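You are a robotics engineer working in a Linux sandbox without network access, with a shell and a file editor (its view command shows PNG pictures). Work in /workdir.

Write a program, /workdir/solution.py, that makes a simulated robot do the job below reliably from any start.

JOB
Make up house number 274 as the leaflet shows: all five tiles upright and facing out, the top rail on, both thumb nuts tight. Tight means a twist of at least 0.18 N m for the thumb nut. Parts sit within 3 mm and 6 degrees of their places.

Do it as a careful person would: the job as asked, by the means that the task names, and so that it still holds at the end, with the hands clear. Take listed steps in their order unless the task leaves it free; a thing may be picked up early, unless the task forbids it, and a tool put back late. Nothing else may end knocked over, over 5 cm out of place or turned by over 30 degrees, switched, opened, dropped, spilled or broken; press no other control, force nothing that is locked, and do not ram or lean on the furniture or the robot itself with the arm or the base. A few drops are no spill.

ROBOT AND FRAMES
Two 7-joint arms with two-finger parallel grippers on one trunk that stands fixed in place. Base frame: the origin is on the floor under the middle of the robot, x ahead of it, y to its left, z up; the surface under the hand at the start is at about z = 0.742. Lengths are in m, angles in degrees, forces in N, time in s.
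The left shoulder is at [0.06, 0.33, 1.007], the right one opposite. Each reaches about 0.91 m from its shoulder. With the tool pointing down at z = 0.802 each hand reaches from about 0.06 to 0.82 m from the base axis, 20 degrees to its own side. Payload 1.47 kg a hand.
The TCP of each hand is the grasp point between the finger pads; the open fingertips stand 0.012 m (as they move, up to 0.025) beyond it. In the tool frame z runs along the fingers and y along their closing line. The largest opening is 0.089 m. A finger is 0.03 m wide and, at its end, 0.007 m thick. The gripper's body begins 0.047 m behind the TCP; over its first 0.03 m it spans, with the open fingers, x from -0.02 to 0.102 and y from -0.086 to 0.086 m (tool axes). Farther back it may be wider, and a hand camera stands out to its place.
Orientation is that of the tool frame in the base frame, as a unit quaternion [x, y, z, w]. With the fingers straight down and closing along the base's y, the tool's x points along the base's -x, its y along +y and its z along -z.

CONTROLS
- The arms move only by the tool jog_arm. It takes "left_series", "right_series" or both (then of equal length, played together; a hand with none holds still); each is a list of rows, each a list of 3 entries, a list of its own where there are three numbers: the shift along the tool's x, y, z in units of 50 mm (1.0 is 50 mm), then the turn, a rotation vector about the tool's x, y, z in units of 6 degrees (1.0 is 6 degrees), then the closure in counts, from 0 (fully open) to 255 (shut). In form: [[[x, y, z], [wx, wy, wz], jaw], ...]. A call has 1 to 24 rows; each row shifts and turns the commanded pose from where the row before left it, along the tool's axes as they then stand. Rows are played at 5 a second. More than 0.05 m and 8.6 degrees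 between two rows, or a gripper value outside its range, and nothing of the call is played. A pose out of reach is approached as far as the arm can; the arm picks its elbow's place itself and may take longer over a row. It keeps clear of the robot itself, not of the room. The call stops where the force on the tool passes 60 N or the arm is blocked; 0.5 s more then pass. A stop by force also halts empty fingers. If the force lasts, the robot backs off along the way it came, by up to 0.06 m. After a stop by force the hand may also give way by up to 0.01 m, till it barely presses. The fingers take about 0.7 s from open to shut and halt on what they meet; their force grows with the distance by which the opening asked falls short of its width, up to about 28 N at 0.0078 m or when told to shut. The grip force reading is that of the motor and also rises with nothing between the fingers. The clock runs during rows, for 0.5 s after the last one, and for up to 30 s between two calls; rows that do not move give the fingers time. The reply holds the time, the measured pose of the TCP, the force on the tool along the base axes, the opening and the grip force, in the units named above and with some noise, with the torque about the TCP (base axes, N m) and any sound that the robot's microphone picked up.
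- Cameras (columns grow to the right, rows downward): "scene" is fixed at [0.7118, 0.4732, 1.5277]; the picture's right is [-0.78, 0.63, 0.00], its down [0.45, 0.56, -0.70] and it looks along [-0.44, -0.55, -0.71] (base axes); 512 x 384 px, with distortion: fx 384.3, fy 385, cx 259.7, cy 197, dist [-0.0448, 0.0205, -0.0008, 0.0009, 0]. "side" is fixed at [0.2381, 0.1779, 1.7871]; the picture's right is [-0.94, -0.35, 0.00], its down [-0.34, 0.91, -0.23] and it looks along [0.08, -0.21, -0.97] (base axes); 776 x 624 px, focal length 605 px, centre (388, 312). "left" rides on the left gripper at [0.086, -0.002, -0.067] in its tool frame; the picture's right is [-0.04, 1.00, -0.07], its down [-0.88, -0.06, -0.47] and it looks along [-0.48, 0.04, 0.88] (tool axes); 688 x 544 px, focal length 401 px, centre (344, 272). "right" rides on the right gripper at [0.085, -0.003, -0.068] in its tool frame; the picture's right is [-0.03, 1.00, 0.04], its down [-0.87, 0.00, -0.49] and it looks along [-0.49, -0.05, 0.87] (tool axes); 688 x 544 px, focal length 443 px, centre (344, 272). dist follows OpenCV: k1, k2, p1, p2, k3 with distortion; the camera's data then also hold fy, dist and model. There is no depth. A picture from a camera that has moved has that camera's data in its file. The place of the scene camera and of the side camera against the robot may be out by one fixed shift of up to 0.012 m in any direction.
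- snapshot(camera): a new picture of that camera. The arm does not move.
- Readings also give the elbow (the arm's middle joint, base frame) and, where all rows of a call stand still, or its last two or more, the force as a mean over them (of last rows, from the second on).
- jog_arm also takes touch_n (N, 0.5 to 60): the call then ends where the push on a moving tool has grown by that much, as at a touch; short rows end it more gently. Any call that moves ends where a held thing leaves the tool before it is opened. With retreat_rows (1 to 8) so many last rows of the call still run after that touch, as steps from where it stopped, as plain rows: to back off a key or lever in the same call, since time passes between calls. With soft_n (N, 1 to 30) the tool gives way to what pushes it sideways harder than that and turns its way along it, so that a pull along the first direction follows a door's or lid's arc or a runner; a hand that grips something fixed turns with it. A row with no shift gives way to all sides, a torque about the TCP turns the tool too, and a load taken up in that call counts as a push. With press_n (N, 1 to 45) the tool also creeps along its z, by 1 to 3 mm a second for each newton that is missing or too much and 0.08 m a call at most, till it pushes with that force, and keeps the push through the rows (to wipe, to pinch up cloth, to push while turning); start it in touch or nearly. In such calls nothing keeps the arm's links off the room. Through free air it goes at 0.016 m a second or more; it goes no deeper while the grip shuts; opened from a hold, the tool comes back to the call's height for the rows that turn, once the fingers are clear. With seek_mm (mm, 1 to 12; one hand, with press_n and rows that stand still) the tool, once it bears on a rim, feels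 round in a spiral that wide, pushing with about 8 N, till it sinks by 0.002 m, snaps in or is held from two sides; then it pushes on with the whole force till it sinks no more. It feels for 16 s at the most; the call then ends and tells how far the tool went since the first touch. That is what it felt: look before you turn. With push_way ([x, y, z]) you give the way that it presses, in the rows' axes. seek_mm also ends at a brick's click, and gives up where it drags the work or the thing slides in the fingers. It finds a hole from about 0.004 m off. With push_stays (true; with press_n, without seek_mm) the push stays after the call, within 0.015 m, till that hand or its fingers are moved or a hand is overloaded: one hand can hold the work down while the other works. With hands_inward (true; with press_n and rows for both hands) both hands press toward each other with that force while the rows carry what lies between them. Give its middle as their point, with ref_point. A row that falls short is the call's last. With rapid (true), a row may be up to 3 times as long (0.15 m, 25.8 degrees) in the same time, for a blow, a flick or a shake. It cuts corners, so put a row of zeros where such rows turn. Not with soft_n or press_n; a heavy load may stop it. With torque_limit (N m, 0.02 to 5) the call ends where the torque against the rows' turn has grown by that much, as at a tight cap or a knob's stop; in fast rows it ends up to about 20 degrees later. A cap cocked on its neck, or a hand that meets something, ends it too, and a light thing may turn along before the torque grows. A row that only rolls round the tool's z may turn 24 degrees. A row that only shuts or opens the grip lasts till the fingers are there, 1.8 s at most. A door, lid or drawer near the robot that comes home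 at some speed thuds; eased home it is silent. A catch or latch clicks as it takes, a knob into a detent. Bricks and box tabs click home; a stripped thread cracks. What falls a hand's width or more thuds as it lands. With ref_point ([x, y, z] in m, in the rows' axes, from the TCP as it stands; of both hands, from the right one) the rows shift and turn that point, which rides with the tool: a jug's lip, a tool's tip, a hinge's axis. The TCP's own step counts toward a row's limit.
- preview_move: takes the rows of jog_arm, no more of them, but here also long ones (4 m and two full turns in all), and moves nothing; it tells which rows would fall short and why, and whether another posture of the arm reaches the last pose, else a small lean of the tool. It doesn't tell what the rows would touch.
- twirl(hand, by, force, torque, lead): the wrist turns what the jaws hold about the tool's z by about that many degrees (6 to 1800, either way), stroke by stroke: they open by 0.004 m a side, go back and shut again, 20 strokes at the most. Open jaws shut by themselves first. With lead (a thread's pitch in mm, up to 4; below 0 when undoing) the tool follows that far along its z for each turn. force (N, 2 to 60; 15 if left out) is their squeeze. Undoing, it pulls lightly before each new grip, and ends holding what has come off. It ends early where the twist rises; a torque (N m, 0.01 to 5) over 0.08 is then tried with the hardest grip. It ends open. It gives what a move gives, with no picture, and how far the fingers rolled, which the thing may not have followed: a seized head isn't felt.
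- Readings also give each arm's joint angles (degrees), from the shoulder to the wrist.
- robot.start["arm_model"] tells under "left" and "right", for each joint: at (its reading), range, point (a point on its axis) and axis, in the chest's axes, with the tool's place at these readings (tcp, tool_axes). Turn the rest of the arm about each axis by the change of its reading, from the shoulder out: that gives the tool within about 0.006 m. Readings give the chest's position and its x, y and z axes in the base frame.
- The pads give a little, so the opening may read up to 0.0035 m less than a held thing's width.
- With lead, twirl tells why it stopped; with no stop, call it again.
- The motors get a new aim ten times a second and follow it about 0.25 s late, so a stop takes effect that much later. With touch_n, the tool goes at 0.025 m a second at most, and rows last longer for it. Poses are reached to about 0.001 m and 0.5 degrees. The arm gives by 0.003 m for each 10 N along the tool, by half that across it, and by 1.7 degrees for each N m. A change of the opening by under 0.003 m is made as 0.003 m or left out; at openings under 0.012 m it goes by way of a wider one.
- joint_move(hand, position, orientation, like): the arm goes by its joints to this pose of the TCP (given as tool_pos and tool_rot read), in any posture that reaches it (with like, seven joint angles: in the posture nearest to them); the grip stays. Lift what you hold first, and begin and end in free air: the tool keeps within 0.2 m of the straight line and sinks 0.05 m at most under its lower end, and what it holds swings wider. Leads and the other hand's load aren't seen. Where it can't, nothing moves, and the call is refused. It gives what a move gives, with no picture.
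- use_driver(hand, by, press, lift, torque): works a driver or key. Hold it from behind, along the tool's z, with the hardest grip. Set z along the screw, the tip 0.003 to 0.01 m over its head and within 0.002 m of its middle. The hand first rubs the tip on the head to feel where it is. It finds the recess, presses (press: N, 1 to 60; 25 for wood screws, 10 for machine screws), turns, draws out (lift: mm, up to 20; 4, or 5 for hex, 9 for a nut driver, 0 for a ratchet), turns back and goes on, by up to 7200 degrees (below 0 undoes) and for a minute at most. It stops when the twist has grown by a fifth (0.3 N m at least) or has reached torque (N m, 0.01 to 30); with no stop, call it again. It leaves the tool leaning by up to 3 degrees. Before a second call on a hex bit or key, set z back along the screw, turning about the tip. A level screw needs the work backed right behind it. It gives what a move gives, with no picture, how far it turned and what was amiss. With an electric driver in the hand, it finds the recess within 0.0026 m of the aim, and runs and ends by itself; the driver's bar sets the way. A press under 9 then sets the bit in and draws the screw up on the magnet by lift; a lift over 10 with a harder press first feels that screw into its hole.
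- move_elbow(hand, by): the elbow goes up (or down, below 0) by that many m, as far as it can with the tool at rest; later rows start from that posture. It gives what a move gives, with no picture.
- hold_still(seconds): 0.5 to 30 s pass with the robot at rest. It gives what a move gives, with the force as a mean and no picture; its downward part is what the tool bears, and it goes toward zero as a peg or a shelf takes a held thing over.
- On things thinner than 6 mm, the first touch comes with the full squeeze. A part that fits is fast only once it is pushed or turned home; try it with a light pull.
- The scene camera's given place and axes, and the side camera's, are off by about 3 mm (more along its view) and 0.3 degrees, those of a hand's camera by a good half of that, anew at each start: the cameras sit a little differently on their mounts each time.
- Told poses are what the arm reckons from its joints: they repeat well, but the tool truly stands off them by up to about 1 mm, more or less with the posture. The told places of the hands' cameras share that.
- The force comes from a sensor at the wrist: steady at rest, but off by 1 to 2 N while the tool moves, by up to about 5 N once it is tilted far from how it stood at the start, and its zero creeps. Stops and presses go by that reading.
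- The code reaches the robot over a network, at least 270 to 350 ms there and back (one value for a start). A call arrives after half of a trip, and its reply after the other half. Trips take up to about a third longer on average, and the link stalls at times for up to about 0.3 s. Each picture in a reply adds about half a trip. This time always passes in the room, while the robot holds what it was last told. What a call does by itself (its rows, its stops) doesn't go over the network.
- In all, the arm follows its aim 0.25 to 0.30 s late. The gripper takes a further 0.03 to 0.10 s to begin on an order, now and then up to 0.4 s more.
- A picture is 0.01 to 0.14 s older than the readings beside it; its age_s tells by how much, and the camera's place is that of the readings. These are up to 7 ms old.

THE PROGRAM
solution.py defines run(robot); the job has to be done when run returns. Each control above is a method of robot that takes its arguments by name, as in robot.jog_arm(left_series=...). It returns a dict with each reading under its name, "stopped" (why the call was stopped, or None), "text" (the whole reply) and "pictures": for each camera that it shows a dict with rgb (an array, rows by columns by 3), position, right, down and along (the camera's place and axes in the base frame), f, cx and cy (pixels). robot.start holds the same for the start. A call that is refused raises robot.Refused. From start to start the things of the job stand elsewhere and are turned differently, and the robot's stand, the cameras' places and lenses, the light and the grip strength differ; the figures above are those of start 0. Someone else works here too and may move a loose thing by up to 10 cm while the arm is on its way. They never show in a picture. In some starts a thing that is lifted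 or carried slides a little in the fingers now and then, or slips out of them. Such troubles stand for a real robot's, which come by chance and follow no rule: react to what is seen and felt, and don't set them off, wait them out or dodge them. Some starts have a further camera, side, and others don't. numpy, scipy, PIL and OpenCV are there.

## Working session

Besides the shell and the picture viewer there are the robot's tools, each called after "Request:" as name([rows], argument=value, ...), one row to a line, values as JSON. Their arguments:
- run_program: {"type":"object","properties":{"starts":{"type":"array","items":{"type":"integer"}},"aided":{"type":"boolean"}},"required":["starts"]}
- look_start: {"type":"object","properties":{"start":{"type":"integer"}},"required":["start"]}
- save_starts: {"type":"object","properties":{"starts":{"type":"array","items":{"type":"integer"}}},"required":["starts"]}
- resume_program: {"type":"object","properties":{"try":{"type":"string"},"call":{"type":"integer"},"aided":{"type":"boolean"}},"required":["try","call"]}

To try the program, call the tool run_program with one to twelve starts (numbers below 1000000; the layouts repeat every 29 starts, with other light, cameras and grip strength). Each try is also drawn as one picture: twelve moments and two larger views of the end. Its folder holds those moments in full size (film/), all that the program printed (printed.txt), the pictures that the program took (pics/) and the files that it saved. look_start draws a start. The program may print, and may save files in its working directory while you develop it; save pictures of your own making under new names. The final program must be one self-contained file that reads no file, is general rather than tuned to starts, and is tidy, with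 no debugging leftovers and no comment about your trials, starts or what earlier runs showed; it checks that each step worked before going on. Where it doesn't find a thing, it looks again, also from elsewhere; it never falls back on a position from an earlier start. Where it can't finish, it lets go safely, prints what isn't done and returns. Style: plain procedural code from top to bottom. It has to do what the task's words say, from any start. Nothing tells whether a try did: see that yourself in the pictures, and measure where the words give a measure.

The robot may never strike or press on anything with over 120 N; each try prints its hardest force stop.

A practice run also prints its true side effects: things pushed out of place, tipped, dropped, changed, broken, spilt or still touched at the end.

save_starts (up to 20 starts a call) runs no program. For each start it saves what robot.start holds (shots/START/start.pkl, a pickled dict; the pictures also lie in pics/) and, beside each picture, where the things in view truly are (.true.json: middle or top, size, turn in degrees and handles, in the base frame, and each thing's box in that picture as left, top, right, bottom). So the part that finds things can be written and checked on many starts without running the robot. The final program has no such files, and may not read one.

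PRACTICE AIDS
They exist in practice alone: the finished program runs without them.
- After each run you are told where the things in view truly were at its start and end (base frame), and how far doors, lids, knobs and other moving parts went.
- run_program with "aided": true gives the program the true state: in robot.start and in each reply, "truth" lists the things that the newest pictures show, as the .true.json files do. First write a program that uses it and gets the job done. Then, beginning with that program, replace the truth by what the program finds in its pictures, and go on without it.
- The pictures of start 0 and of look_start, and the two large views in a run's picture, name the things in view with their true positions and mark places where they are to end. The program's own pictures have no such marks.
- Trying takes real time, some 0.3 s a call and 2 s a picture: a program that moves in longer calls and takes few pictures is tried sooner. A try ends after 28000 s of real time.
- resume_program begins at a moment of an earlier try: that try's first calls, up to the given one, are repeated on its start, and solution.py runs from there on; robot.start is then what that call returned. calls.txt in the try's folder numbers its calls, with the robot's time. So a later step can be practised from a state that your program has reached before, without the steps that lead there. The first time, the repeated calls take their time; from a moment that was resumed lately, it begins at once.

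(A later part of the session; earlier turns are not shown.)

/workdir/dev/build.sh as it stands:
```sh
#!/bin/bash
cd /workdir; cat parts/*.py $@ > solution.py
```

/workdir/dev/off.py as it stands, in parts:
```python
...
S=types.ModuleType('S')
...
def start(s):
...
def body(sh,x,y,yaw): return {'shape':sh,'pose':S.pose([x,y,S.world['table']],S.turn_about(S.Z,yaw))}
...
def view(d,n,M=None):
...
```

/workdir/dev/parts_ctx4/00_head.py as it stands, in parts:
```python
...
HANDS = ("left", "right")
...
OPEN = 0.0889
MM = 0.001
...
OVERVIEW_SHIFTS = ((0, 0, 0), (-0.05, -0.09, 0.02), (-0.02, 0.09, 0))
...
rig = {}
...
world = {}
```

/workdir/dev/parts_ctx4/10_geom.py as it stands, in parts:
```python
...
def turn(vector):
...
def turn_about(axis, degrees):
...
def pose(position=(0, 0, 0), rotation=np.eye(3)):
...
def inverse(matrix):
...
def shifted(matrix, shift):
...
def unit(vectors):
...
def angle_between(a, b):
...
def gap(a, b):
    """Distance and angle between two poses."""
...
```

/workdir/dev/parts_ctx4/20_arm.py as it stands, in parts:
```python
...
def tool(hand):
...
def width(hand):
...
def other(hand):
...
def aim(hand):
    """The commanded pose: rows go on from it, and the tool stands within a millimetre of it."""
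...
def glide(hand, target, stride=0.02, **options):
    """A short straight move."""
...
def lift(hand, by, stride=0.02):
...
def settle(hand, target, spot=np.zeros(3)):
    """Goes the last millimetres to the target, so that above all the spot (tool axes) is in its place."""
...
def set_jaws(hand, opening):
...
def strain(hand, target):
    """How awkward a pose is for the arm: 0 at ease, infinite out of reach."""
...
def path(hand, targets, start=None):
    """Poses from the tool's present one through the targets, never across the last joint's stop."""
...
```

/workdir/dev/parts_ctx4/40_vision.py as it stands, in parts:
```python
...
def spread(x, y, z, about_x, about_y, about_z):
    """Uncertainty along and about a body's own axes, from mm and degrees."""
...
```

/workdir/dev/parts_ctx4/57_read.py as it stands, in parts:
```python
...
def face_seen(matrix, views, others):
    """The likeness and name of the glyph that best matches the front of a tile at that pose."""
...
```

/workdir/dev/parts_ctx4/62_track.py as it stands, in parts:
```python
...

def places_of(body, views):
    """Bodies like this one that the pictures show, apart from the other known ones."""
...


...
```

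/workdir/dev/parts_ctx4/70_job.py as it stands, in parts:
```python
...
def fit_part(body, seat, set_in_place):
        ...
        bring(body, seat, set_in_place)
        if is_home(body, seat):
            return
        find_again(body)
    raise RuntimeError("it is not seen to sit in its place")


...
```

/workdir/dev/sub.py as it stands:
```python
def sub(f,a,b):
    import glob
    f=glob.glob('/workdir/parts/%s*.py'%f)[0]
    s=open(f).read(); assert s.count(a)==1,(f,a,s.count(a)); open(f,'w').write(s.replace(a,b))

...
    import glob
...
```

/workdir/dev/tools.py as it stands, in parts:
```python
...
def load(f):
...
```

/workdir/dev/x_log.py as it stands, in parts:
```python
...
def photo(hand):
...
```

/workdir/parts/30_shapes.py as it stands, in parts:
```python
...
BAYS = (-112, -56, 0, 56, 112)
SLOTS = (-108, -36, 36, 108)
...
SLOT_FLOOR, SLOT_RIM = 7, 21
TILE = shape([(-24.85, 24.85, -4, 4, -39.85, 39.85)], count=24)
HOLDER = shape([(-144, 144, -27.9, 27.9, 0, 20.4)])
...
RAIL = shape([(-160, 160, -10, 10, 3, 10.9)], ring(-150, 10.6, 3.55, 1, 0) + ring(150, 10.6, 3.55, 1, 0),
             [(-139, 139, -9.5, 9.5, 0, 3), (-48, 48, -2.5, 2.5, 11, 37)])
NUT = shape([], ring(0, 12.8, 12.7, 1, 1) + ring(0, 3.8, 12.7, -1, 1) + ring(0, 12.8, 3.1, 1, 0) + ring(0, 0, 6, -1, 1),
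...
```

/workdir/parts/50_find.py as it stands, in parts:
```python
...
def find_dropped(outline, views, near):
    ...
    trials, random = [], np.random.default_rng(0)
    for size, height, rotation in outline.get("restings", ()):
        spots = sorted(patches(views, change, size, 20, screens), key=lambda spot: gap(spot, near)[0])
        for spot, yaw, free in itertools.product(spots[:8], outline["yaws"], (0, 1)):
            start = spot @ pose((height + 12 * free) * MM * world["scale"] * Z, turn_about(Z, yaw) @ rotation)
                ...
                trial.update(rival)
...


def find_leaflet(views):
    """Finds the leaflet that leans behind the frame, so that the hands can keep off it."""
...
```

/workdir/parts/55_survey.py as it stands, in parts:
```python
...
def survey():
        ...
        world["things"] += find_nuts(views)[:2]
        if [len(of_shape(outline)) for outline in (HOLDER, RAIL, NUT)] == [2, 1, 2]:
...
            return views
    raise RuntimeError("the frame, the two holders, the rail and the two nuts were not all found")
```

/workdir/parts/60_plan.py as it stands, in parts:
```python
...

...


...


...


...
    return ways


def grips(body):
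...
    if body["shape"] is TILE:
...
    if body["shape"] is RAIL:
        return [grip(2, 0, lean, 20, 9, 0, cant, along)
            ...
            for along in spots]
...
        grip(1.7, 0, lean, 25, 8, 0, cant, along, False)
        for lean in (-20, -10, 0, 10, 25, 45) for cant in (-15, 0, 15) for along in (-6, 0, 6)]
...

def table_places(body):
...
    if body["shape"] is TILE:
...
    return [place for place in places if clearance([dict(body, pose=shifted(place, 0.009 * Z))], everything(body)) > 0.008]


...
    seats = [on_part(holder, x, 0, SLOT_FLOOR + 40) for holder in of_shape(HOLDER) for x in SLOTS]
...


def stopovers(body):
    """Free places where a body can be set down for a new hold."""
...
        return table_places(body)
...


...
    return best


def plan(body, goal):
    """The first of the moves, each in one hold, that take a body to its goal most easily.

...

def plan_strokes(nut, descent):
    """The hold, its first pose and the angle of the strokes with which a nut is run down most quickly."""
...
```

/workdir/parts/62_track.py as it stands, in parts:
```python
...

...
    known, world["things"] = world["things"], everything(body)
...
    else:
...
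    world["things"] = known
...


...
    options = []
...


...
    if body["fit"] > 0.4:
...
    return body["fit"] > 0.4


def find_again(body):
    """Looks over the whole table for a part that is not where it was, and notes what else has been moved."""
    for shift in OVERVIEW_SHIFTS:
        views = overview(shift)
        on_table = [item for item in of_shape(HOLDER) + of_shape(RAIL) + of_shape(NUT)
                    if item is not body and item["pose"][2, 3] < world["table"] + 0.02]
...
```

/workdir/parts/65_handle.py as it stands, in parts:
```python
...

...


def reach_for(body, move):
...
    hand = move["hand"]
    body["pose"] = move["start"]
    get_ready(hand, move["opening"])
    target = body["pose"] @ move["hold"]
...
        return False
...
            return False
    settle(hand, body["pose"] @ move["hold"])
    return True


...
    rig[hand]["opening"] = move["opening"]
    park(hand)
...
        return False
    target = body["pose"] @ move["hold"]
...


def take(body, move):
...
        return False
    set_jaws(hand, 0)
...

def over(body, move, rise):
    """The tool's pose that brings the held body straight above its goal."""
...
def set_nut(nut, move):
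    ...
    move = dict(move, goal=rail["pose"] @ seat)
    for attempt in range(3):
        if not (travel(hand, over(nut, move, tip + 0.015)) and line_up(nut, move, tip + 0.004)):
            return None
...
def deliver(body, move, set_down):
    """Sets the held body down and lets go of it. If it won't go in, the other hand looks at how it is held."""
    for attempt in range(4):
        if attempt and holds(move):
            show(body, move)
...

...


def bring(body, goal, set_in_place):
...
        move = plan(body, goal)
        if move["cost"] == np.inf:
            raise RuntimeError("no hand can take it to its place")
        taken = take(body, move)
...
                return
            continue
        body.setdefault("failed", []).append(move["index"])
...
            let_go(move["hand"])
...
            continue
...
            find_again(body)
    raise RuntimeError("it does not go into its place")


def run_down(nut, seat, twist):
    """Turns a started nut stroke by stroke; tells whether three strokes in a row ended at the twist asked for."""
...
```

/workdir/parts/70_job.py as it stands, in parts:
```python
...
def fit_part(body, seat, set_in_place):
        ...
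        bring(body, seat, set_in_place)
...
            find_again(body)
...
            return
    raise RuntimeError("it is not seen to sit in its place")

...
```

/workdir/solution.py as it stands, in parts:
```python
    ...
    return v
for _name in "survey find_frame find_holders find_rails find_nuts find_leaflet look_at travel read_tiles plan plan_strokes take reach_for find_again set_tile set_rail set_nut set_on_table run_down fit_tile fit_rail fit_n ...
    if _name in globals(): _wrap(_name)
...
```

```bash
cd /workdir && python3 - <<'E'
import sys,re;sys.path.insert(0,'dev')
from sub import sub
def between(f,a,b,new):
    import glob
    f=glob.glob('/workdir/parts/%s*.py'%f)[0];s=open(f).read();i=s.index(a);j=s.index(b,i) if b else len(s)
    open(f,'w').write(s[:i]+new+s[j:])
open('dev/sub.py','a').write('''
def between(f,a,b,new):
    import glob
    f=glob.glob('/workdir/parts/%s*.py'%f)[0];s=open(f).read();i=s.index(a);j=s.index(b,i) if b else len(s)
    open(f,'w').write(s[:i]+new+s[j:])
''')
sub('50','spots[:SPOTS]','spots[:8]')
between('62','def places_of',None,'''def likeliest_place(body, views):
    """The body as the pictures show it best, apart from the other known ones; None if they don't show it."""
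    known, world["things"] = world["things"], everything(body)
    outline, raised = body["shape"], body["pose"][2, 3] > world["table"] + 0.02
    found = [fitted(outline, body["pose"], views, spread(2, 2, 2 * raised, 0, 0, 1), holder=body.get("holder"))]
    if outline is TILE:
        found += [fitted(TILE, seat, views, spread(1, 1, 1, 1, 0, 1), holder=base_under(seat)) for seat in free_seats(body)]
    else:
        found += (find_holders if outline is HOLDER else find_rails if outline is RAIL else find_nuts)(views)
    found = ([item for item in found if item["fit"] > (0.72 if outline is TILE else 0.55)]
             or [item for item in find_dropped(outline, views, body["pose"]) if item["fit"] > (0.55 if outline is RAIL else 0.67)])
    world["things"] = known
    return max(found, key=lambda item: item["fit"], default=None)


def twin_seen(body, matrix, views):
    """Of the poses with the same outline, the one that fits what is seen of a tile's face and is nearest to the last."""
    options = []
    for axis in (0 * Z, Z, X, Y) if "face" in body else (0 * Z, Z):
        twin = matrix @ pose(rotation=turn(np.pi * axis))
        likeness, name = face_seen(twin, views, everything(body)) if "face" in body else (0, "")
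        options.append((-likeness if name else -0.7, gap(twin, body["pose"])[1], twin))
    return min(options, key=lambda option: option[:2])[2]


def inspect(body):
    """Looks closely from two sides at how a part lies."""
    aside = body["pose"][:3, int(abs(body["pose"][2, 1]) < 0.7)] * (X + Y)
    views = [look_at(body["pose"][:3, 3], unit(side * aside + Z), 0.22) for side in (0.7, -0.7)]
    matrix = twin_seen(body, refit(body, views, spread(*[2] * 3, *[0.5 if body["shape"] is RAIL else 3] * 3)), views)
    if body["fit"] > 0.4:
        body["pose"] = shifted(matrix, max(-clearance([dict(body, pose=matrix)], []), world["table"] - matrix[2, 3], 0) * Z)
    return body["fit"] > 0.4


def find_again(body):
    """Looks over the whole table for a part that is not where it was, and notes what else has been moved."""
    for shift in OVERVIEW_SHIFTS:
        views = overview(shift)
        on_table = [item for item in of_shape(HOLDER) + of_shape(RAIL) + of_shape(NUT)
                    if item is not body and item["pose"][2, 3] < world["table"] + 0.02]
        for item in on_table + [body]:
            found = likeliest_place(item, views)
            if found:
                move_with_tiles(item, twin_seen(item, found["pose"], views))
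                item["holder"] = found.get("holder")
        if found and ("dropped" not in found and body["shape"] is not TILE or inspect(body)):
            return
    raise RuntimeError("it is not to be seen anywhere")

''')
sub('50','''    return trials


def find_leaflet''','''    return [dict(trial, dropped=True) for trial in trials]


def find_leaflet''')
sub('50','outline["restings"]','outline.get("restings", ())')
sub('55','''== [2, 1, 2]:
''','''== [2, 1, 2]:
            world["first views"] = views[len(HANDS):]
''')
sub('60','''def grips(body):
    if body["shape"] is TILE:
        return [grip(low, yaw + half, lean, across, spare, cost) for half in (0, 180) for lean in range(-60, 61, 10)
                for low, yaw, across, spare, cost in ((12, 0, 8, 18, 0), (16, 90, 50, 8, 2), (24, 90, 50, 8, 3))]
''','''def carried(body):
    return any(rig[hand]["held"] is body for hand in HANDS)


def fallen(body):
    return body["shape"] is TILE and body["pose"][2, 2] < 0.8 and not carried(body)


def side_by_side(first, second):
    """Whether two hands have room to hold a body in these ways at once."""
    one, two = (gripper("left", shifted(way["hold"], 2 * Z), way["opening"])[:3] for way in (first, second))
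    return 65 < angle_between(first["hold"][:3, 2], second["hold"][:3, 2]) < 115 and clearance(one, two) > 0.012


def rescue_grips(tile):
    """Holds from above on a fallen tile; those out of which the other hand can take it by its top are steady."""
    ways, tops = [], [grip(12, half, lean, 8, 18) for half in (0, 180) for lean in (-40, 0, 40)]
    for base in Rotation.create_group("O").as_matrix():
        length, across, height = np.abs(base.T) @ (50, 8, 80)
        spare = min(10, OPEN / MM - across * world["scale"])
        for lean, side in itertools.product((-20, 0, 20, 40), (-1, 0, 1)) if tile["pose"][2, :3] @ base[:, 2] > 0.55 else ():
            way = grip(max(height / 2 - 24, 2 - height / 2), 0, lean, across, spare, across / 20, 0, side * max(length / 2 - 20, 0))
            way["hold"] = pose(rotation=base) @ way["hold"]
            ways.append(dict(way, steady=any(side_by_side(way, top) for top in tops)))
    return ways


def grips(body):
    if fallen(body):
        return rescue_grips(body)
    if body["shape"] is TILE:
        return [grip(low + up, yaw + half, lean, across, spare, cost + up / 8)
                for low, yaw, across, spare, cost in ((12.5, 0, 8, 18, 0), (16, 90, 50, 8, 2))
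                for up in (0, 8) for half in (0, 180) for lean in range(-60, 61, 10)]
''')
sub('60','''    return [grip(2, 0, lean, 25, 12) for lean in range(-30, 61, 10)] + [
''','''    return [grip(2, 0, lean, 25, 12) for lean in range(-30, 61, 10)] + [grip(1, 0, 60, 25, 12, 8, along=-9)] + [
''')
between('60','def table_places','def plan_strokes','''def table_places(body):
    """Free places for a body on the table before the frame; a tile lies flat there."""
    lyings = [pose()]
    if body["shape"] is TILE:
        flat = turn_about(X, np.copysign(90, body["pose"][2, 1]))
        lyings = [pose(0.004 * Z, turn_about(Z, yaw) @ flat) for yaw in range(0, 360, 90)]
    places = [on_part(world["frame"], x, y, 0) @ lying for x in (-40, 40, -120, 120, -200, 200) for y in (-90, -115) for lying in lyings]
    return [place for place in places if clearance([dict(body, pose=shifted(place, 0.009 * Z))], everything(body)) > 0.008]


def free_seats(tile):
    seats = [on_part(holder, x, 0, SLOT_FLOOR + 40) for holder in of_shape(HOLDER) for x in SLOTS]
    return [seat for seat in seats + [bay(index) for index in range(len(BAYS))]
            if all(gap(seat, item["pose"])[0] > 0.03 for item in everything(tile))]


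def stopovers(body):
    """Free places where a body can be set down for a new hold."""
    if body["shape"] is not TILE or fallen(body):
        return table_places(body)
    return [place for seat in free_seats(body) for place in (seat, half_turned(seat))]


def meeting(body, way):
    """Where above the table a hand best takes a body from the other hand: the cost and the body's pose."""
    best = (np.inf, None, 0)
    if way["hand"] != body["move"]["hand"] and side_by_side(body["move"], way):
        both = {item["hand"]: item["hold"] for item in (body["move"], way)}
        left, right = (both[hand][:3, 2] for hand in HANDS)
        square = unit(np.array([np.cross(left, right), right - left, -left - right]))
        for x, y, swing in itertools.product((-150, -50, 50, 150), (-70, -130), (-25, 0, 25)):
            place = pose(on_part(world["frame"], x, y, 180)[:3, 3], turn_about(Z, swing) @ square)
            cost = sum(strain(hand, place @ hold) + 500 * (0.04 - room(hand, place @ hold)) for hand, hold in both.items())
            best = min(best, (cost + (swing / 25) ** 2 + (place[1, 3] / 0.1) ** 2, place, 0), key=lambda option: option[0])
    return best


def plan(body, goal):
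    """The first of the moves, each in one hold, that take a body to its goal most easily.

    A fallen tile is to be handed to the other hand, so its last move has no goal.
    """
    ways = [dict(way, hand=hand) for way in grips(body) for hand in HANDS]
    tolls = np.array([way["cost"] + 5 * body.get("failed", []).count(index) + 14 for index, way in enumerate(ways)])
    table = [[meeting(body, way) if carried(body) else easiest(body, way, body["pose"]) for way in ways],
             [(0, None, 0) if fallen(body) and way["steady"] else easiest(body, way, goal, True) for way in ways]]
    if min(toll + start[0] + end[0] for toll, start, end in zip(tolls, *table)) > 28:
        table += [[easiest(body, way, place) for way in ways] for place in stopovers(body)]
    costs = np.array([[entry[0] for entry in row] for row in table])
    legs = costs[:, None] + costs + tolls
    totals = legs[0, 1:] + shortest_path(legs.min(2), indices=1)[1:, None]
    stop, index = np.unravel_index(totals.argmin(), totals.shape)
    _, end, drop = table[stop + 1][index]
    return dict(ways[index], index=index, cost=totals.min(), start=table[0][index][1], goal=end, drop=drop, last=stop == 0)


''')
between('65','def reach_for','def over(','''def way_out(target):
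    """The way up between the pads, with the tool at the target."""
    return unit(Z - target[2, 1] * target[:3, 1])


def reach_for(body, move):
    """Brings the open fingers round a resting body, looking on the way; tells whether they got there."""
    hand = move["hand"]
    body["pose"] = move["start"]
    get_ready(hand, move["opening"])
    target = body["pose"] @ move["hold"]
    if not (travel(hand, aloft(hand, target, target[2, 3] + 0.055)) and still_there(body, [photo(hand)])):
        return False
    for rise in (0.033, 0):
        target = shifted(body["pose"] @ move["hold"], rise * way_out(target))
        glide(hand, target, 0.005, touch_n=6)
        if gap(tool(hand), target)[0] > 0.004 or not still_there(body, [photo(hand)], 0.25):
            return False
    settle(hand, body["pose"] @ move["hold"])
    return True


def meet(body, move):
    """Brings the open fingers round a body that the other hand holds out; tells whether they got there."""
    hand, giver = move["hand"], other(move["hand"])
    rig[hand]["opening"] = move["opening"]
    park(hand)
    if not travel(giver, move["start"] @ inverse(body["pose"]) @ tool(giver)):
        return False
    target = body["pose"] @ move["hold"]
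    if travel(hand, target @ pose(-0.1 * Z)):
        glide(hand, target, 0.005, touch_n=6)
    return gap(tool(hand), target)[0] < 0.006


def take(body, move):
    """Takes hold of the body as the move says and gets it clear; tells whether the hand has it."""
    hand, handed = move["hand"], carried(body)
    if not (meet if handed else reach_for)(body, move):
        return False
    set_jaws(hand, 0)
    if not holds(move):
        return False
    height = 0.075 if body.get("holder") is world["frame"] else 0.035
    off_centre = (inverse(tool(hand)) @ body["pose"] @ move["hold"])[1, 3]
    body.update(pose=shifted(body["pose"], -off_centre * tool(hand)[:3, 1]), holder=None, move=move)
    rig[hand]["held"] = body
    if handed:
        let_go(other(hand), -tool(other(hand))[:3, 2])
        park(other(hand))
    else:
        lift(hand, height, 0.009)
    return holds(move)


def let_go(hand, way=None):
    rig[hand]["held"] = None
    set_jaws(hand, rig[hand]["opening"] or max(width(hand) + 7 * MM, 14 * MM))
    glide(hand, shifted(aim(hand), 0.04 * way_out(aim(hand)) if way is None else 0.08 * way), 0.012)


''')
between('65','def bring(','def run_down','''def put_down(body, move):
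    """Sets the held body down at the easiest free place."""
    _, place, _ = min([(np.inf, None, 0)] + [easiest(body, move, place) for place in stopovers(body)], key=lambda option: option[0])
    return place is not None and deliver(body, dict(move, goal=place, drop=0), set_aside)


def bring(body, goal, set_in_place):
    """Takes a body to its goal, by way of other places or the other hand where one hold won't do, and anew after a mishap."""
    for _ in range(16):
        move = plan(body, goal)
        if move["cost"] == np.inf:
            raise RuntimeError("no hand can take it to its place")
        taken = take(body, move)
        if taken and (move["goal"] is None or deliver(body, move, set_in_place if move["last"] else set_aside)):
            if move["last"] and not carried(body):
                return
            continue
        body.setdefault("failed", []).append(move["index"])
        if not taken:
            let_go(move["hand"])
        elif put_down(body, move):
            continue
        if carried(body) and not holds(body["move"]):
            let_go(body["move"]["hand"])
        if not carried(body):
            find_again(body)
    raise RuntimeError("it does not go into its place")


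''')
sub('65','''    for attempt in range(3):
        if attempt and holds(move):''','''    for attempt in range(4):
        if attempt and holds(move):''')
sub('70','''        if is_home(body, seat):
            return
        find_again(body)
    raise RuntimeError("it is not seen''','''        if not is_home(body, seat):
            find_again(body)
        if any(np.all(np.less(gap(body["pose"], place), (0.004, 6))) for place in alike(body, seat)):
            return
    raise RuntimeError("it is not seen''')
E
sed -i 's/ places_of face_check/ likeliest_place inspect meet put_down/' dev/x_log.py; sed -i "s/k.get('touch_n')==8/k.get('touch_n')==7/" dev/mock2.py
cat > dev/t20.py <<'E'
"planner on the dropped parts of run 028"
from t17 import *
cv2.setNumThreads(1)
for a in sys.argv[1:]:
    d='runs/028_start'+a
    V,F=fallen(d);M=pickle.load(open(d+'/meta.pkl','rb'))
    S.world['first views']=[view(d,n,M) for n in list(M)[:8]]
    c='dev/cache/drop%s.pkl'%a
    if not os.path.exists(c):
        out=[]
        for sh,k in ((S.TILE,'TILE'),(S.NUT,'NUT')):
            for r in sorted(S.find_dropped(sh,V,S.on_part(S.world['frame'],0,-100,0)),key=lambda r:-r['fit']):
                if r['fit']>.72 and all(S.gap(r['pose'],p)[0]>.03 for _,p in out):out.append((k,r['pose']))
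        pickle.dump(out,open(c,'wb'))
    for k,P in pickle.load(open(c,'rb')):
        b=dict(shape=getattr(S,k),pose=S.bay(2))
        if k=='TILE':b.update(face='7',holder=None)
        P=S.twin_seen(b,P,V);b['pose']=S.shifted(P,max(-S.clearance([dict(b,pose=P)],[]),S.world['table']-P[2,3],0)*S.Z);S.world['things'].append(b)
        o=[];t0=time.time();goal=S.bay(2) if k=='TILE' else min((S.on_part(S.world['frame'],x,0,112) for x in S.STUDS),key=lambda g:S.gap(g,P)[0])
        for _ in range(5):
            m=S.plan(b,goal)
            if m['cost']==np.inf:o.append('NONE');break
            T=m['start']@m['hold'];o.append('%s%d/%d c%.0f'%(m['hand'][0],m['width']*1000,S.angle_between(T[:3,2],-S.Z),m['cost']-14))
            for h in S.HANDS:S.rig[h]['held']=None
            if m['goal'] is None:
                S.rig[m['hand']]['held']=b;b['move']=m;S.rig['readings']=dict(S.rig['readings'],**{m['hand']+'_tool_pos':T[:3,3],m['hand']+'_tool_rot':S.Rotation.from_matrix(T[:3,:3]).as_quat()});o[-1]+=' AIR';continue
            b['pose']=m['goal']
            if m['last']:break
        for h in S.HANDS:S.rig[h]['held']=None
        print(a,k,'t%d z%d'%(S.angle_between(P[:3,2],S.Z),(P[2,3]-S.world['table'])*1000),'up%.1f'%-P[2,1],' > '.join(o),'[%ds]'%(time.time()-t0),flush=True);S.world['things'].pop()
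E
(timeout 570 python3 dev/t20.py 3 10 16 > /tmp/a.txt 2>&1 & timeout 570 python3 dev/t20.py 4 26 22 > /tmp/b.txt 2>&1; wait); cat /tmp/a.txt /tmp/b.txt
```

```text
Traceback (most recent call last):
  File "/workdir/dev/t20.py", line 14, in <module>
    pickle.dump(out,open(c,'wb'))
                    ~~~~^^^^^^^^
FileNotFoundError: [Errno 2] No such file or directory: 'dev/cache/drop3.pkl'
Traceback (most recent call last):
  File "/workdir/dev/t20.py", line 14, in <module>
    pickle.dump(out,open(c,'wb'))
                    ~~~~^^^^^^^^
FileNotFoundError: [Errno 2] No such file or directory: 'dev/cache/drop4.pkl'
```

```bash
cd /workdir && mkdir -p dev/cache && (timeout 570 python3 dev/t20.py 3 10 16 > /tmp/a.txt 2>&1 & timeout 570 python3 dev/t20.py 4 26 22 > /tmp/b.txt 2>&1; wait); cat /tmp/a.txt /tmp/b.txt
```

```text
3 TILE t90 z5 up-1.0 l76/0 c21 > l48/0 c2 AIR > r48/55 c4 [3s]
3 TILE t79 z23 up1.0 r48/9 c3 AIR > l7/37 c5 [1s]
3 NUT t0 z0 up-0.0 l24/0 c0 [1s]
10 TILE t83 z5 up1.0 r79/18 c24 > r49/20 c5 AIR > l7/54 c2 [1s]
10 TILE t0 z60 up0.0 r49/29 c4 [0s]
10 TILE t82 z6 up1.0 l49/7 c3 AIR > r7/45 c15 > l7/19 c1 [5s]
10 TILE t89 z3 up1.0 r79/20 c26 > r49/20 c5 AIR > l7/54 c2 [1s]
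16 TILE t89 z4 up-1.0 l48/1 c2 AIR > r7/45 c1 [1s]
16 TILE t89 z3 up-1.0 l48/0 c2 AIR > r7/45 c1 [1s]
16 NUT t107 z22 up1.0 NONE [5s]
16 NUT t89 z-4 up-1.0 NONE [6s]
4 TILE t89 z3 up1.0 NONE [0s]
4 TILE t89 z25 up-0.0 r8/0 c1 AIR > l8/35 c3 [2s]
4 TILE t90 z4 up1.0 l51/19 c3 AIR > r8/53 c2 [1s]
4 TILE t89 z3 up1.0 NONE [0s]
26 TILE t0 z39 up-0.0 l7/10 c1 [0s]
26 TILE t72 z17 up0.9 r48/7 c3 AIR > l7/37 c5 [1s]
26 NUT t2 z11 up0.0 r24/48 c7 [0s]
22 TILE t0 z50 up0.0 r8/10 c1 [0s]
22 TILE t72 z16 up-1.0 l53/17 c2 AIR > r8/45 c1 [1s]
22 TILE t82 z12 up-1.0 r53/8 c2 AIR > l8/45 c2 [1s]
```

```bash
cd /workdir && ls dev dev/parts && wc -l dev/parts/* && cat dev/build.sh
```

```text
dev:
build.sh
c.sh
cache
crop.py
dims.json
dims.py
fitdims.py
h.sh
held.py
l.sh
layouts.py
lib0.py
lib1.py
mkresume.py
mock.py
mock2.py
mont.py
nutstat.py
off.py
parts_ctx3
parts_ctx4
show.py
sub.py
summ.py
synth.py
t1.py
t10.py
t11.py
t12.py
t13.py
t14.py
t15.py
t16.py
t17.py
t18.py
t19.py
t2.py
t20.py
t3.py
t4.py
t5.py
t6.py
t7.py
t8.py
t9.py
tools.py
x_1.py
x_2.py
x_drop.py
x_log.py
x_q.py
x_read.py
x_slip.py
x_state.py
x_survey.pyls: cannot access 'dev/parts': No such file or directory
```

```bash
cd /workdir && cat dev/build.sh && wc -l parts/* && cat parts/00_head.py parts/10_geom.py parts/20_arm.py
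```

```text
#!/bin/bash
cd /workdir; cat parts/*.py $@ > solution.py
   29 parts/00_head.py
   68 parts/10_geom.py
  183 parts/20_arm.py
   95 parts/30_shapes.py
  270 parts/40_vision.py
  125 parts/45_move.py
  174 parts/50_find.py
   38 parts/55_survey.py
   70 parts/57_read.py
  177 parts/60_plan.py
  132 parts/62_track.py
  238 parts/65_handle.py
   66 parts/70_job.py
 1665 total
"""Makes up house number 274: five tiles into the frame, the top rail on, two thumb nuts tight."""
import contextlib
import itertools

import cv2
import numpy as np
from scipy.sparse.csgraph import shortest_path
from scipy.spatial import cKDTree
from scipy.spatial.transform import Rotation

NUMBER = ("sprig", "2", "7", "4", "sprig")
HANDS = ("left", "right")
X, Y, Z = np.eye(3)
DOWN = np.diag([1.0, -1.0, -1.0])
OPEN = 0.0889
MM = 0.001
TABLE = 0.742
FOREARM_KINK = 12.5
EASY_POSTURE = [-20, -42, 0, 126, 0, 95, 0]
# Twists (N m) at which a nut is taken as tight; the lower ones are for pads that slip first.
TWISTS = (0.28, 0.25, 0.22, 0.22)
OVERVIEW_SHIFTS = ((0, 0, 0), (-0.05, -0.09, 0.02), (-0.02, 0.09, 0))

# The link to the robot, its newest readings and what is known about its arms and cameras.
rig = {}
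# What has been found on the table.
world = {}


# ---------------------------------------------------------------- geometry

def turn(vector):
    return Rotation.from_rotvec(vector).as_matrix()


def turn_about(axis, degrees):
    return turn(np.radians(degrees) * np.asarray(axis, float))


def rotvec(rotation):
    return Rotation.from_matrix(rotation).as_rotvec()


def pose(position=(0, 0, 0), rotation=np.eye(3)):
    matrix = np.eye(4)
    matrix[:3, :3] = rotation
    matrix[:3, 3] = position
    return matrix


def inverse(matrix):
    return pose(-matrix[:3, :3].T @ matrix[:3, 3], matrix[:3, :3].T)


def apply(matrix, points):
    return np.asarray(points) @ matrix[:3, :3].T + matrix[:3, 3]


def shifted(matrix, shift):
    return pose(shift) @ matrix


def spun(matrix, point, degrees):
    """A pose turned about the upright through a point."""
    return pose(point, turn_about(Z, degrees)) @ pose(-point) @ matrix


def norm(vectors):
    return np.linalg.norm(vectors, axis=-1)


def unit(vectors):
    return vectors / np.maximum(norm(vectors), 1e-12)[..., None]


def heading(vector):
    return np.degrees(np.arctan2(vector[1], vector[0]))


def wrapped(degrees, period=360):
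    return (degrees + period / 2) % period - period / 2


def angle_between(a, b):
    return np.degrees(np.arctan2(norm(np.cross(a, b)), np.dot(a, b)))


def gap(a, b):
    """Distance and angle between two poses."""
    return norm(a[:3, 3] - b[:3, 3]), np.degrees(norm(rotvec(a[:3, :3].T @ b[:3, :3])))


def pointing(yaw, lean=0.0, way=0.0):
    """Fingers down, the camera toward yaw, and the fingertips leaning toward the heading way."""
    return turn_about(turn_about(Z, way) @ -Y, lean) @ turn_about(Z, yaw) @ DOWN


# ---------------------------------------------------------------- arms

def set_up(robot):
    start = robot.start
    rig.clear()
    rig.update(robot=robot, readings=start)
    world.clear()
    world.update(scale=1.0, table=TABLE, things=[])
    for hand in HANDS:
        model = start["arm_model"][hand]
        joints = np.array(model["point"])
        to_tool = model["tcp"] - joints[5]
        rig[hand] = {
            "shoulder": joints[1] + start["chest position"],
            "upper": norm(joints[3] - joints[1]),
            "fore": norm(joints[5] - joints[3]),
            "offset": norm(np.cross(to_tool, model["axis"][6])),
            "length": abs(to_tool @ model["axis"][6]),
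            "mount": inverse(tool(hand)) @ camera_pose(start["pictures"][hand]),
            "trim": np.eye(4),
            "aim": tool(hand),
            "opening": OPEN,
            "held": None,
        }


def call(control, **arguments):
    reply = getattr(rig["robot"], control)(**arguments)
    if "left_tool_pos" in reply:
        before = {hand: tool(hand) for hand in HANDS}
        rig["readings"] = reply
        for hand in HANDS:
            if rig[hand]["held"]:
                rig[hand]["held"]["pose"] = tool(hand) @ inverse(before[hand]) @ rig[hand]["held"]["pose"]
    return reply


def reading(hand, name):
    return np.array(rig["readings"][f"{hand}_{name}"])


def tool(hand):
    return pose(reading(hand, "tool_pos"), Rotation.from_quat(reading(hand, "tool_rot")).as_matrix())


def width(hand):
    return float(reading(hand, "grip_width"))


def other(hand):
    return HANDS[1 - HANDS.index(hand)]


def aim(hand):
    """The commanded pose: rows go on from it, and the tool stands within a millimetre of it."""
    if np.any(np.greater(gap(rig[hand]["aim"], tool(hand)), (2.5 * MM, 1.0))):
        rig[hand]["aim"] = tool(hand)
    return rig[hand]["aim"]


def series(hand, poses):
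    """The rows that lead the tool through the poses."""
    closure = int(np.clip(round(255 * (1 - rig[hand]["opening"] / OPEN)), 0, 255))
    steps = [inverse(start) @ end for start, end in zip([aim(hand), *poses], poses)]
    return {f"{hand}_series": [[(step[:3, 3] / 0.05).tolist(), (np.degrees(rotvec(step[:3, :3])) / 6).tolist(), closure]
                               for step in steps]}


def follow(hand, poses, **options):
    """Leads the tool through the poses; returns why it was stopped, or None."""
    for first in range(0, len(poses), 24):
        part = poses[first:first + 24]
        try:
            stopped = call("jog_arm", **series(hand, part), **options)["stopped"]
        except rig["robot"].Refused as refusal:
            return f"refused: {refusal}"
        rig[hand]["aim"] = tool(hand) if stopped or "press_n" in options else part[-1]
        if stopped:
            return stopped
    return None


def glide(hand, target, stride=0.02, **options):
    """A short straight move."""
    start = aim(hand)
    step = inverse(start) @ target
    count = int(max(np.divide(gap(start, target), (stride, 6)))) + 1
    return follow(hand, [start @ pose(t * step[:3, 3], turn(t * rotvec(step[:3, :3])))
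                         for t in np.arange(1, count + 1) / count], **options)


def lift(hand, by, stride=0.02):
    return glide(hand, shifted(aim(hand), by * Z), stride)


def settle(hand, target, spot=np.zeros(3)):
    """Goes the last millimetres to the target, so that above all the spot (tool axes) is in its place."""
    if gap(tool(hand), target)[1] > 0.4:
        glide(hand, target, 0.008)
    shift = apply(target, spot) - apply(tool(hand), spot)
    if norm(shift * [1, 1, 0.5]) > 0.4 * MM:
        glide(hand, pose(tool(hand)[:3, 3] + shift, aim(hand)[:3, :3]), 0.008)


def press_down(hand, force, poses, **options):
    return follow(hand, poses, press_n=force, push_way=(-aim(hand)[2, :3]).tolist(), **options)


def set_jaws(hand, opening):
    rig[hand]["opening"] = min(opening, OPEN)
    follow(hand, [aim(hand)] * 2)


def tip_reach(opening):
    """How far the fingertips stand beyond the TCP; they swing on links as they close."""
    return np.sqrt(0.055 ** 2 - (0.0355 - (OPEN - opening) / 2) ** 2) - 0.030


def wrist(hand, target):
    """The wrist joint's place from the shoulder, with the tool at the target."""
    axis = target[:3, 2]
    root = target[:3, 3] - rig[hand]["length"] * axis - rig[hand]["shoulder"]
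    return root - rig[hand]["offset"] * unit(root - axis * (root @ axis))


def slack(hand, target):
    """How much farther the arm could stretch."""
    return rig[hand]["upper"] + rig[hand]["fore"] - norm(wrist(hand, target))


def lean_and_yaw(hand, target, roll=0.0):
    """Splits an orientation; the yaw is counted so that the last joint stays within half a turn of roll."""
    lean = unit(np.cross(-Z, target[:3, 2])) * np.radians(angle_between(-Z, target[:3, 2]))
    middle = heading(wrist(hand, target)) + roll
    return lean, middle + wrapped(heading(turn(-lean) @ target[:3, 0]) - middle)


def wrist_bend(hand, target):
    """How far the tool points below the line of the forearm, with the elbow up; near 0 the wrist may flip over."""
    joint, upper, fore = wrist(hand, target), rig[hand]["upper"], rig[hand]["fore"]
    dip = np.arccos((joint @ joint + fore ** 2 - upper ** 2) / (2 * norm(joint) * fore)) - np.arcsin(unit(joint)[2])
    return np.degrees(np.arctan2(-target[2, 2], target[:2, 2] @ unit(joint[:2])) - dip) - FOREARM_KINK


def strain(hand, target):
    """How awkward a pose is for the arm: 0 at ease, infinite out of reach."""
    joint, spare = wrist(hand, target), slack(hand, target)
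    apart = norm((target[:3, 3] - rig[other(hand)]["shoulder"])[:2])
    if spare < 0.008 or norm(joint[:2]) < 0.07 or norm(joint) < 0.15 or joint[0] < -0.02 or apart < 0.2:
        return np.inf
    roll = abs(lean_and_yaw(hand, target)[1] - heading(joint))
    excess = np.maximum([(0.07 - spare) / 0.03, (0.26 - norm(joint)) / 0.05, (roll - 100) / 35, (0.4 - apart) / 0.07,
                         (12 - wrist_bend(hand, target)) / 12], 0)
    return np.inf if roll > 155 else excess @ excess


def path(hand, targets, start=None):
    """Poses from the tool's present one through the targets, never across the last joint's stop."""
    roll = 0.0
    if start is None:
        start, roll = aim(hand), reading(hand, "joint angles")[6] * (1 if hand == "left" else -1)
    lean, yaw = lean_and_yaw(hand, start, roll)
    poses = []
    for target in targets:
        end_lean, end_yaw = lean_and_yaw(hand, target)
        shift = target[:3, 3] - start[:3, 3]
        count = int(max(norm(shift) / 0.04, np.hypot(np.degrees(norm(end_lean - lean)), end_yaw - yaw) / 7)) + 1
        for t in np.r_[np.arange(0.5, count) / count, 1]:
            rotation = turn(lean + t * (end_lean - lean)) @ pointing(yaw + t * (end_yaw - yaw))
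            poses.append(pose(start[:3, 3] + t * shift, rotation))
        start, lean, yaw = target, end_lean, end_yaw
    return poses


def raise_elbow(hand):
    """Brings the elbow back up if it has wandered to one side."""
    joint = wrist(hand, tool(hand))
    aside = (reading(hand, "elbow") - rig[hand]["shoulder"]) @ unit(np.cross(Z, joint))
    if abs(aside) > 0.09:
        with contextlib.suppress(rig["robot"].Refused):
            call("move_elbow", hand=hand, by=0.2)
```

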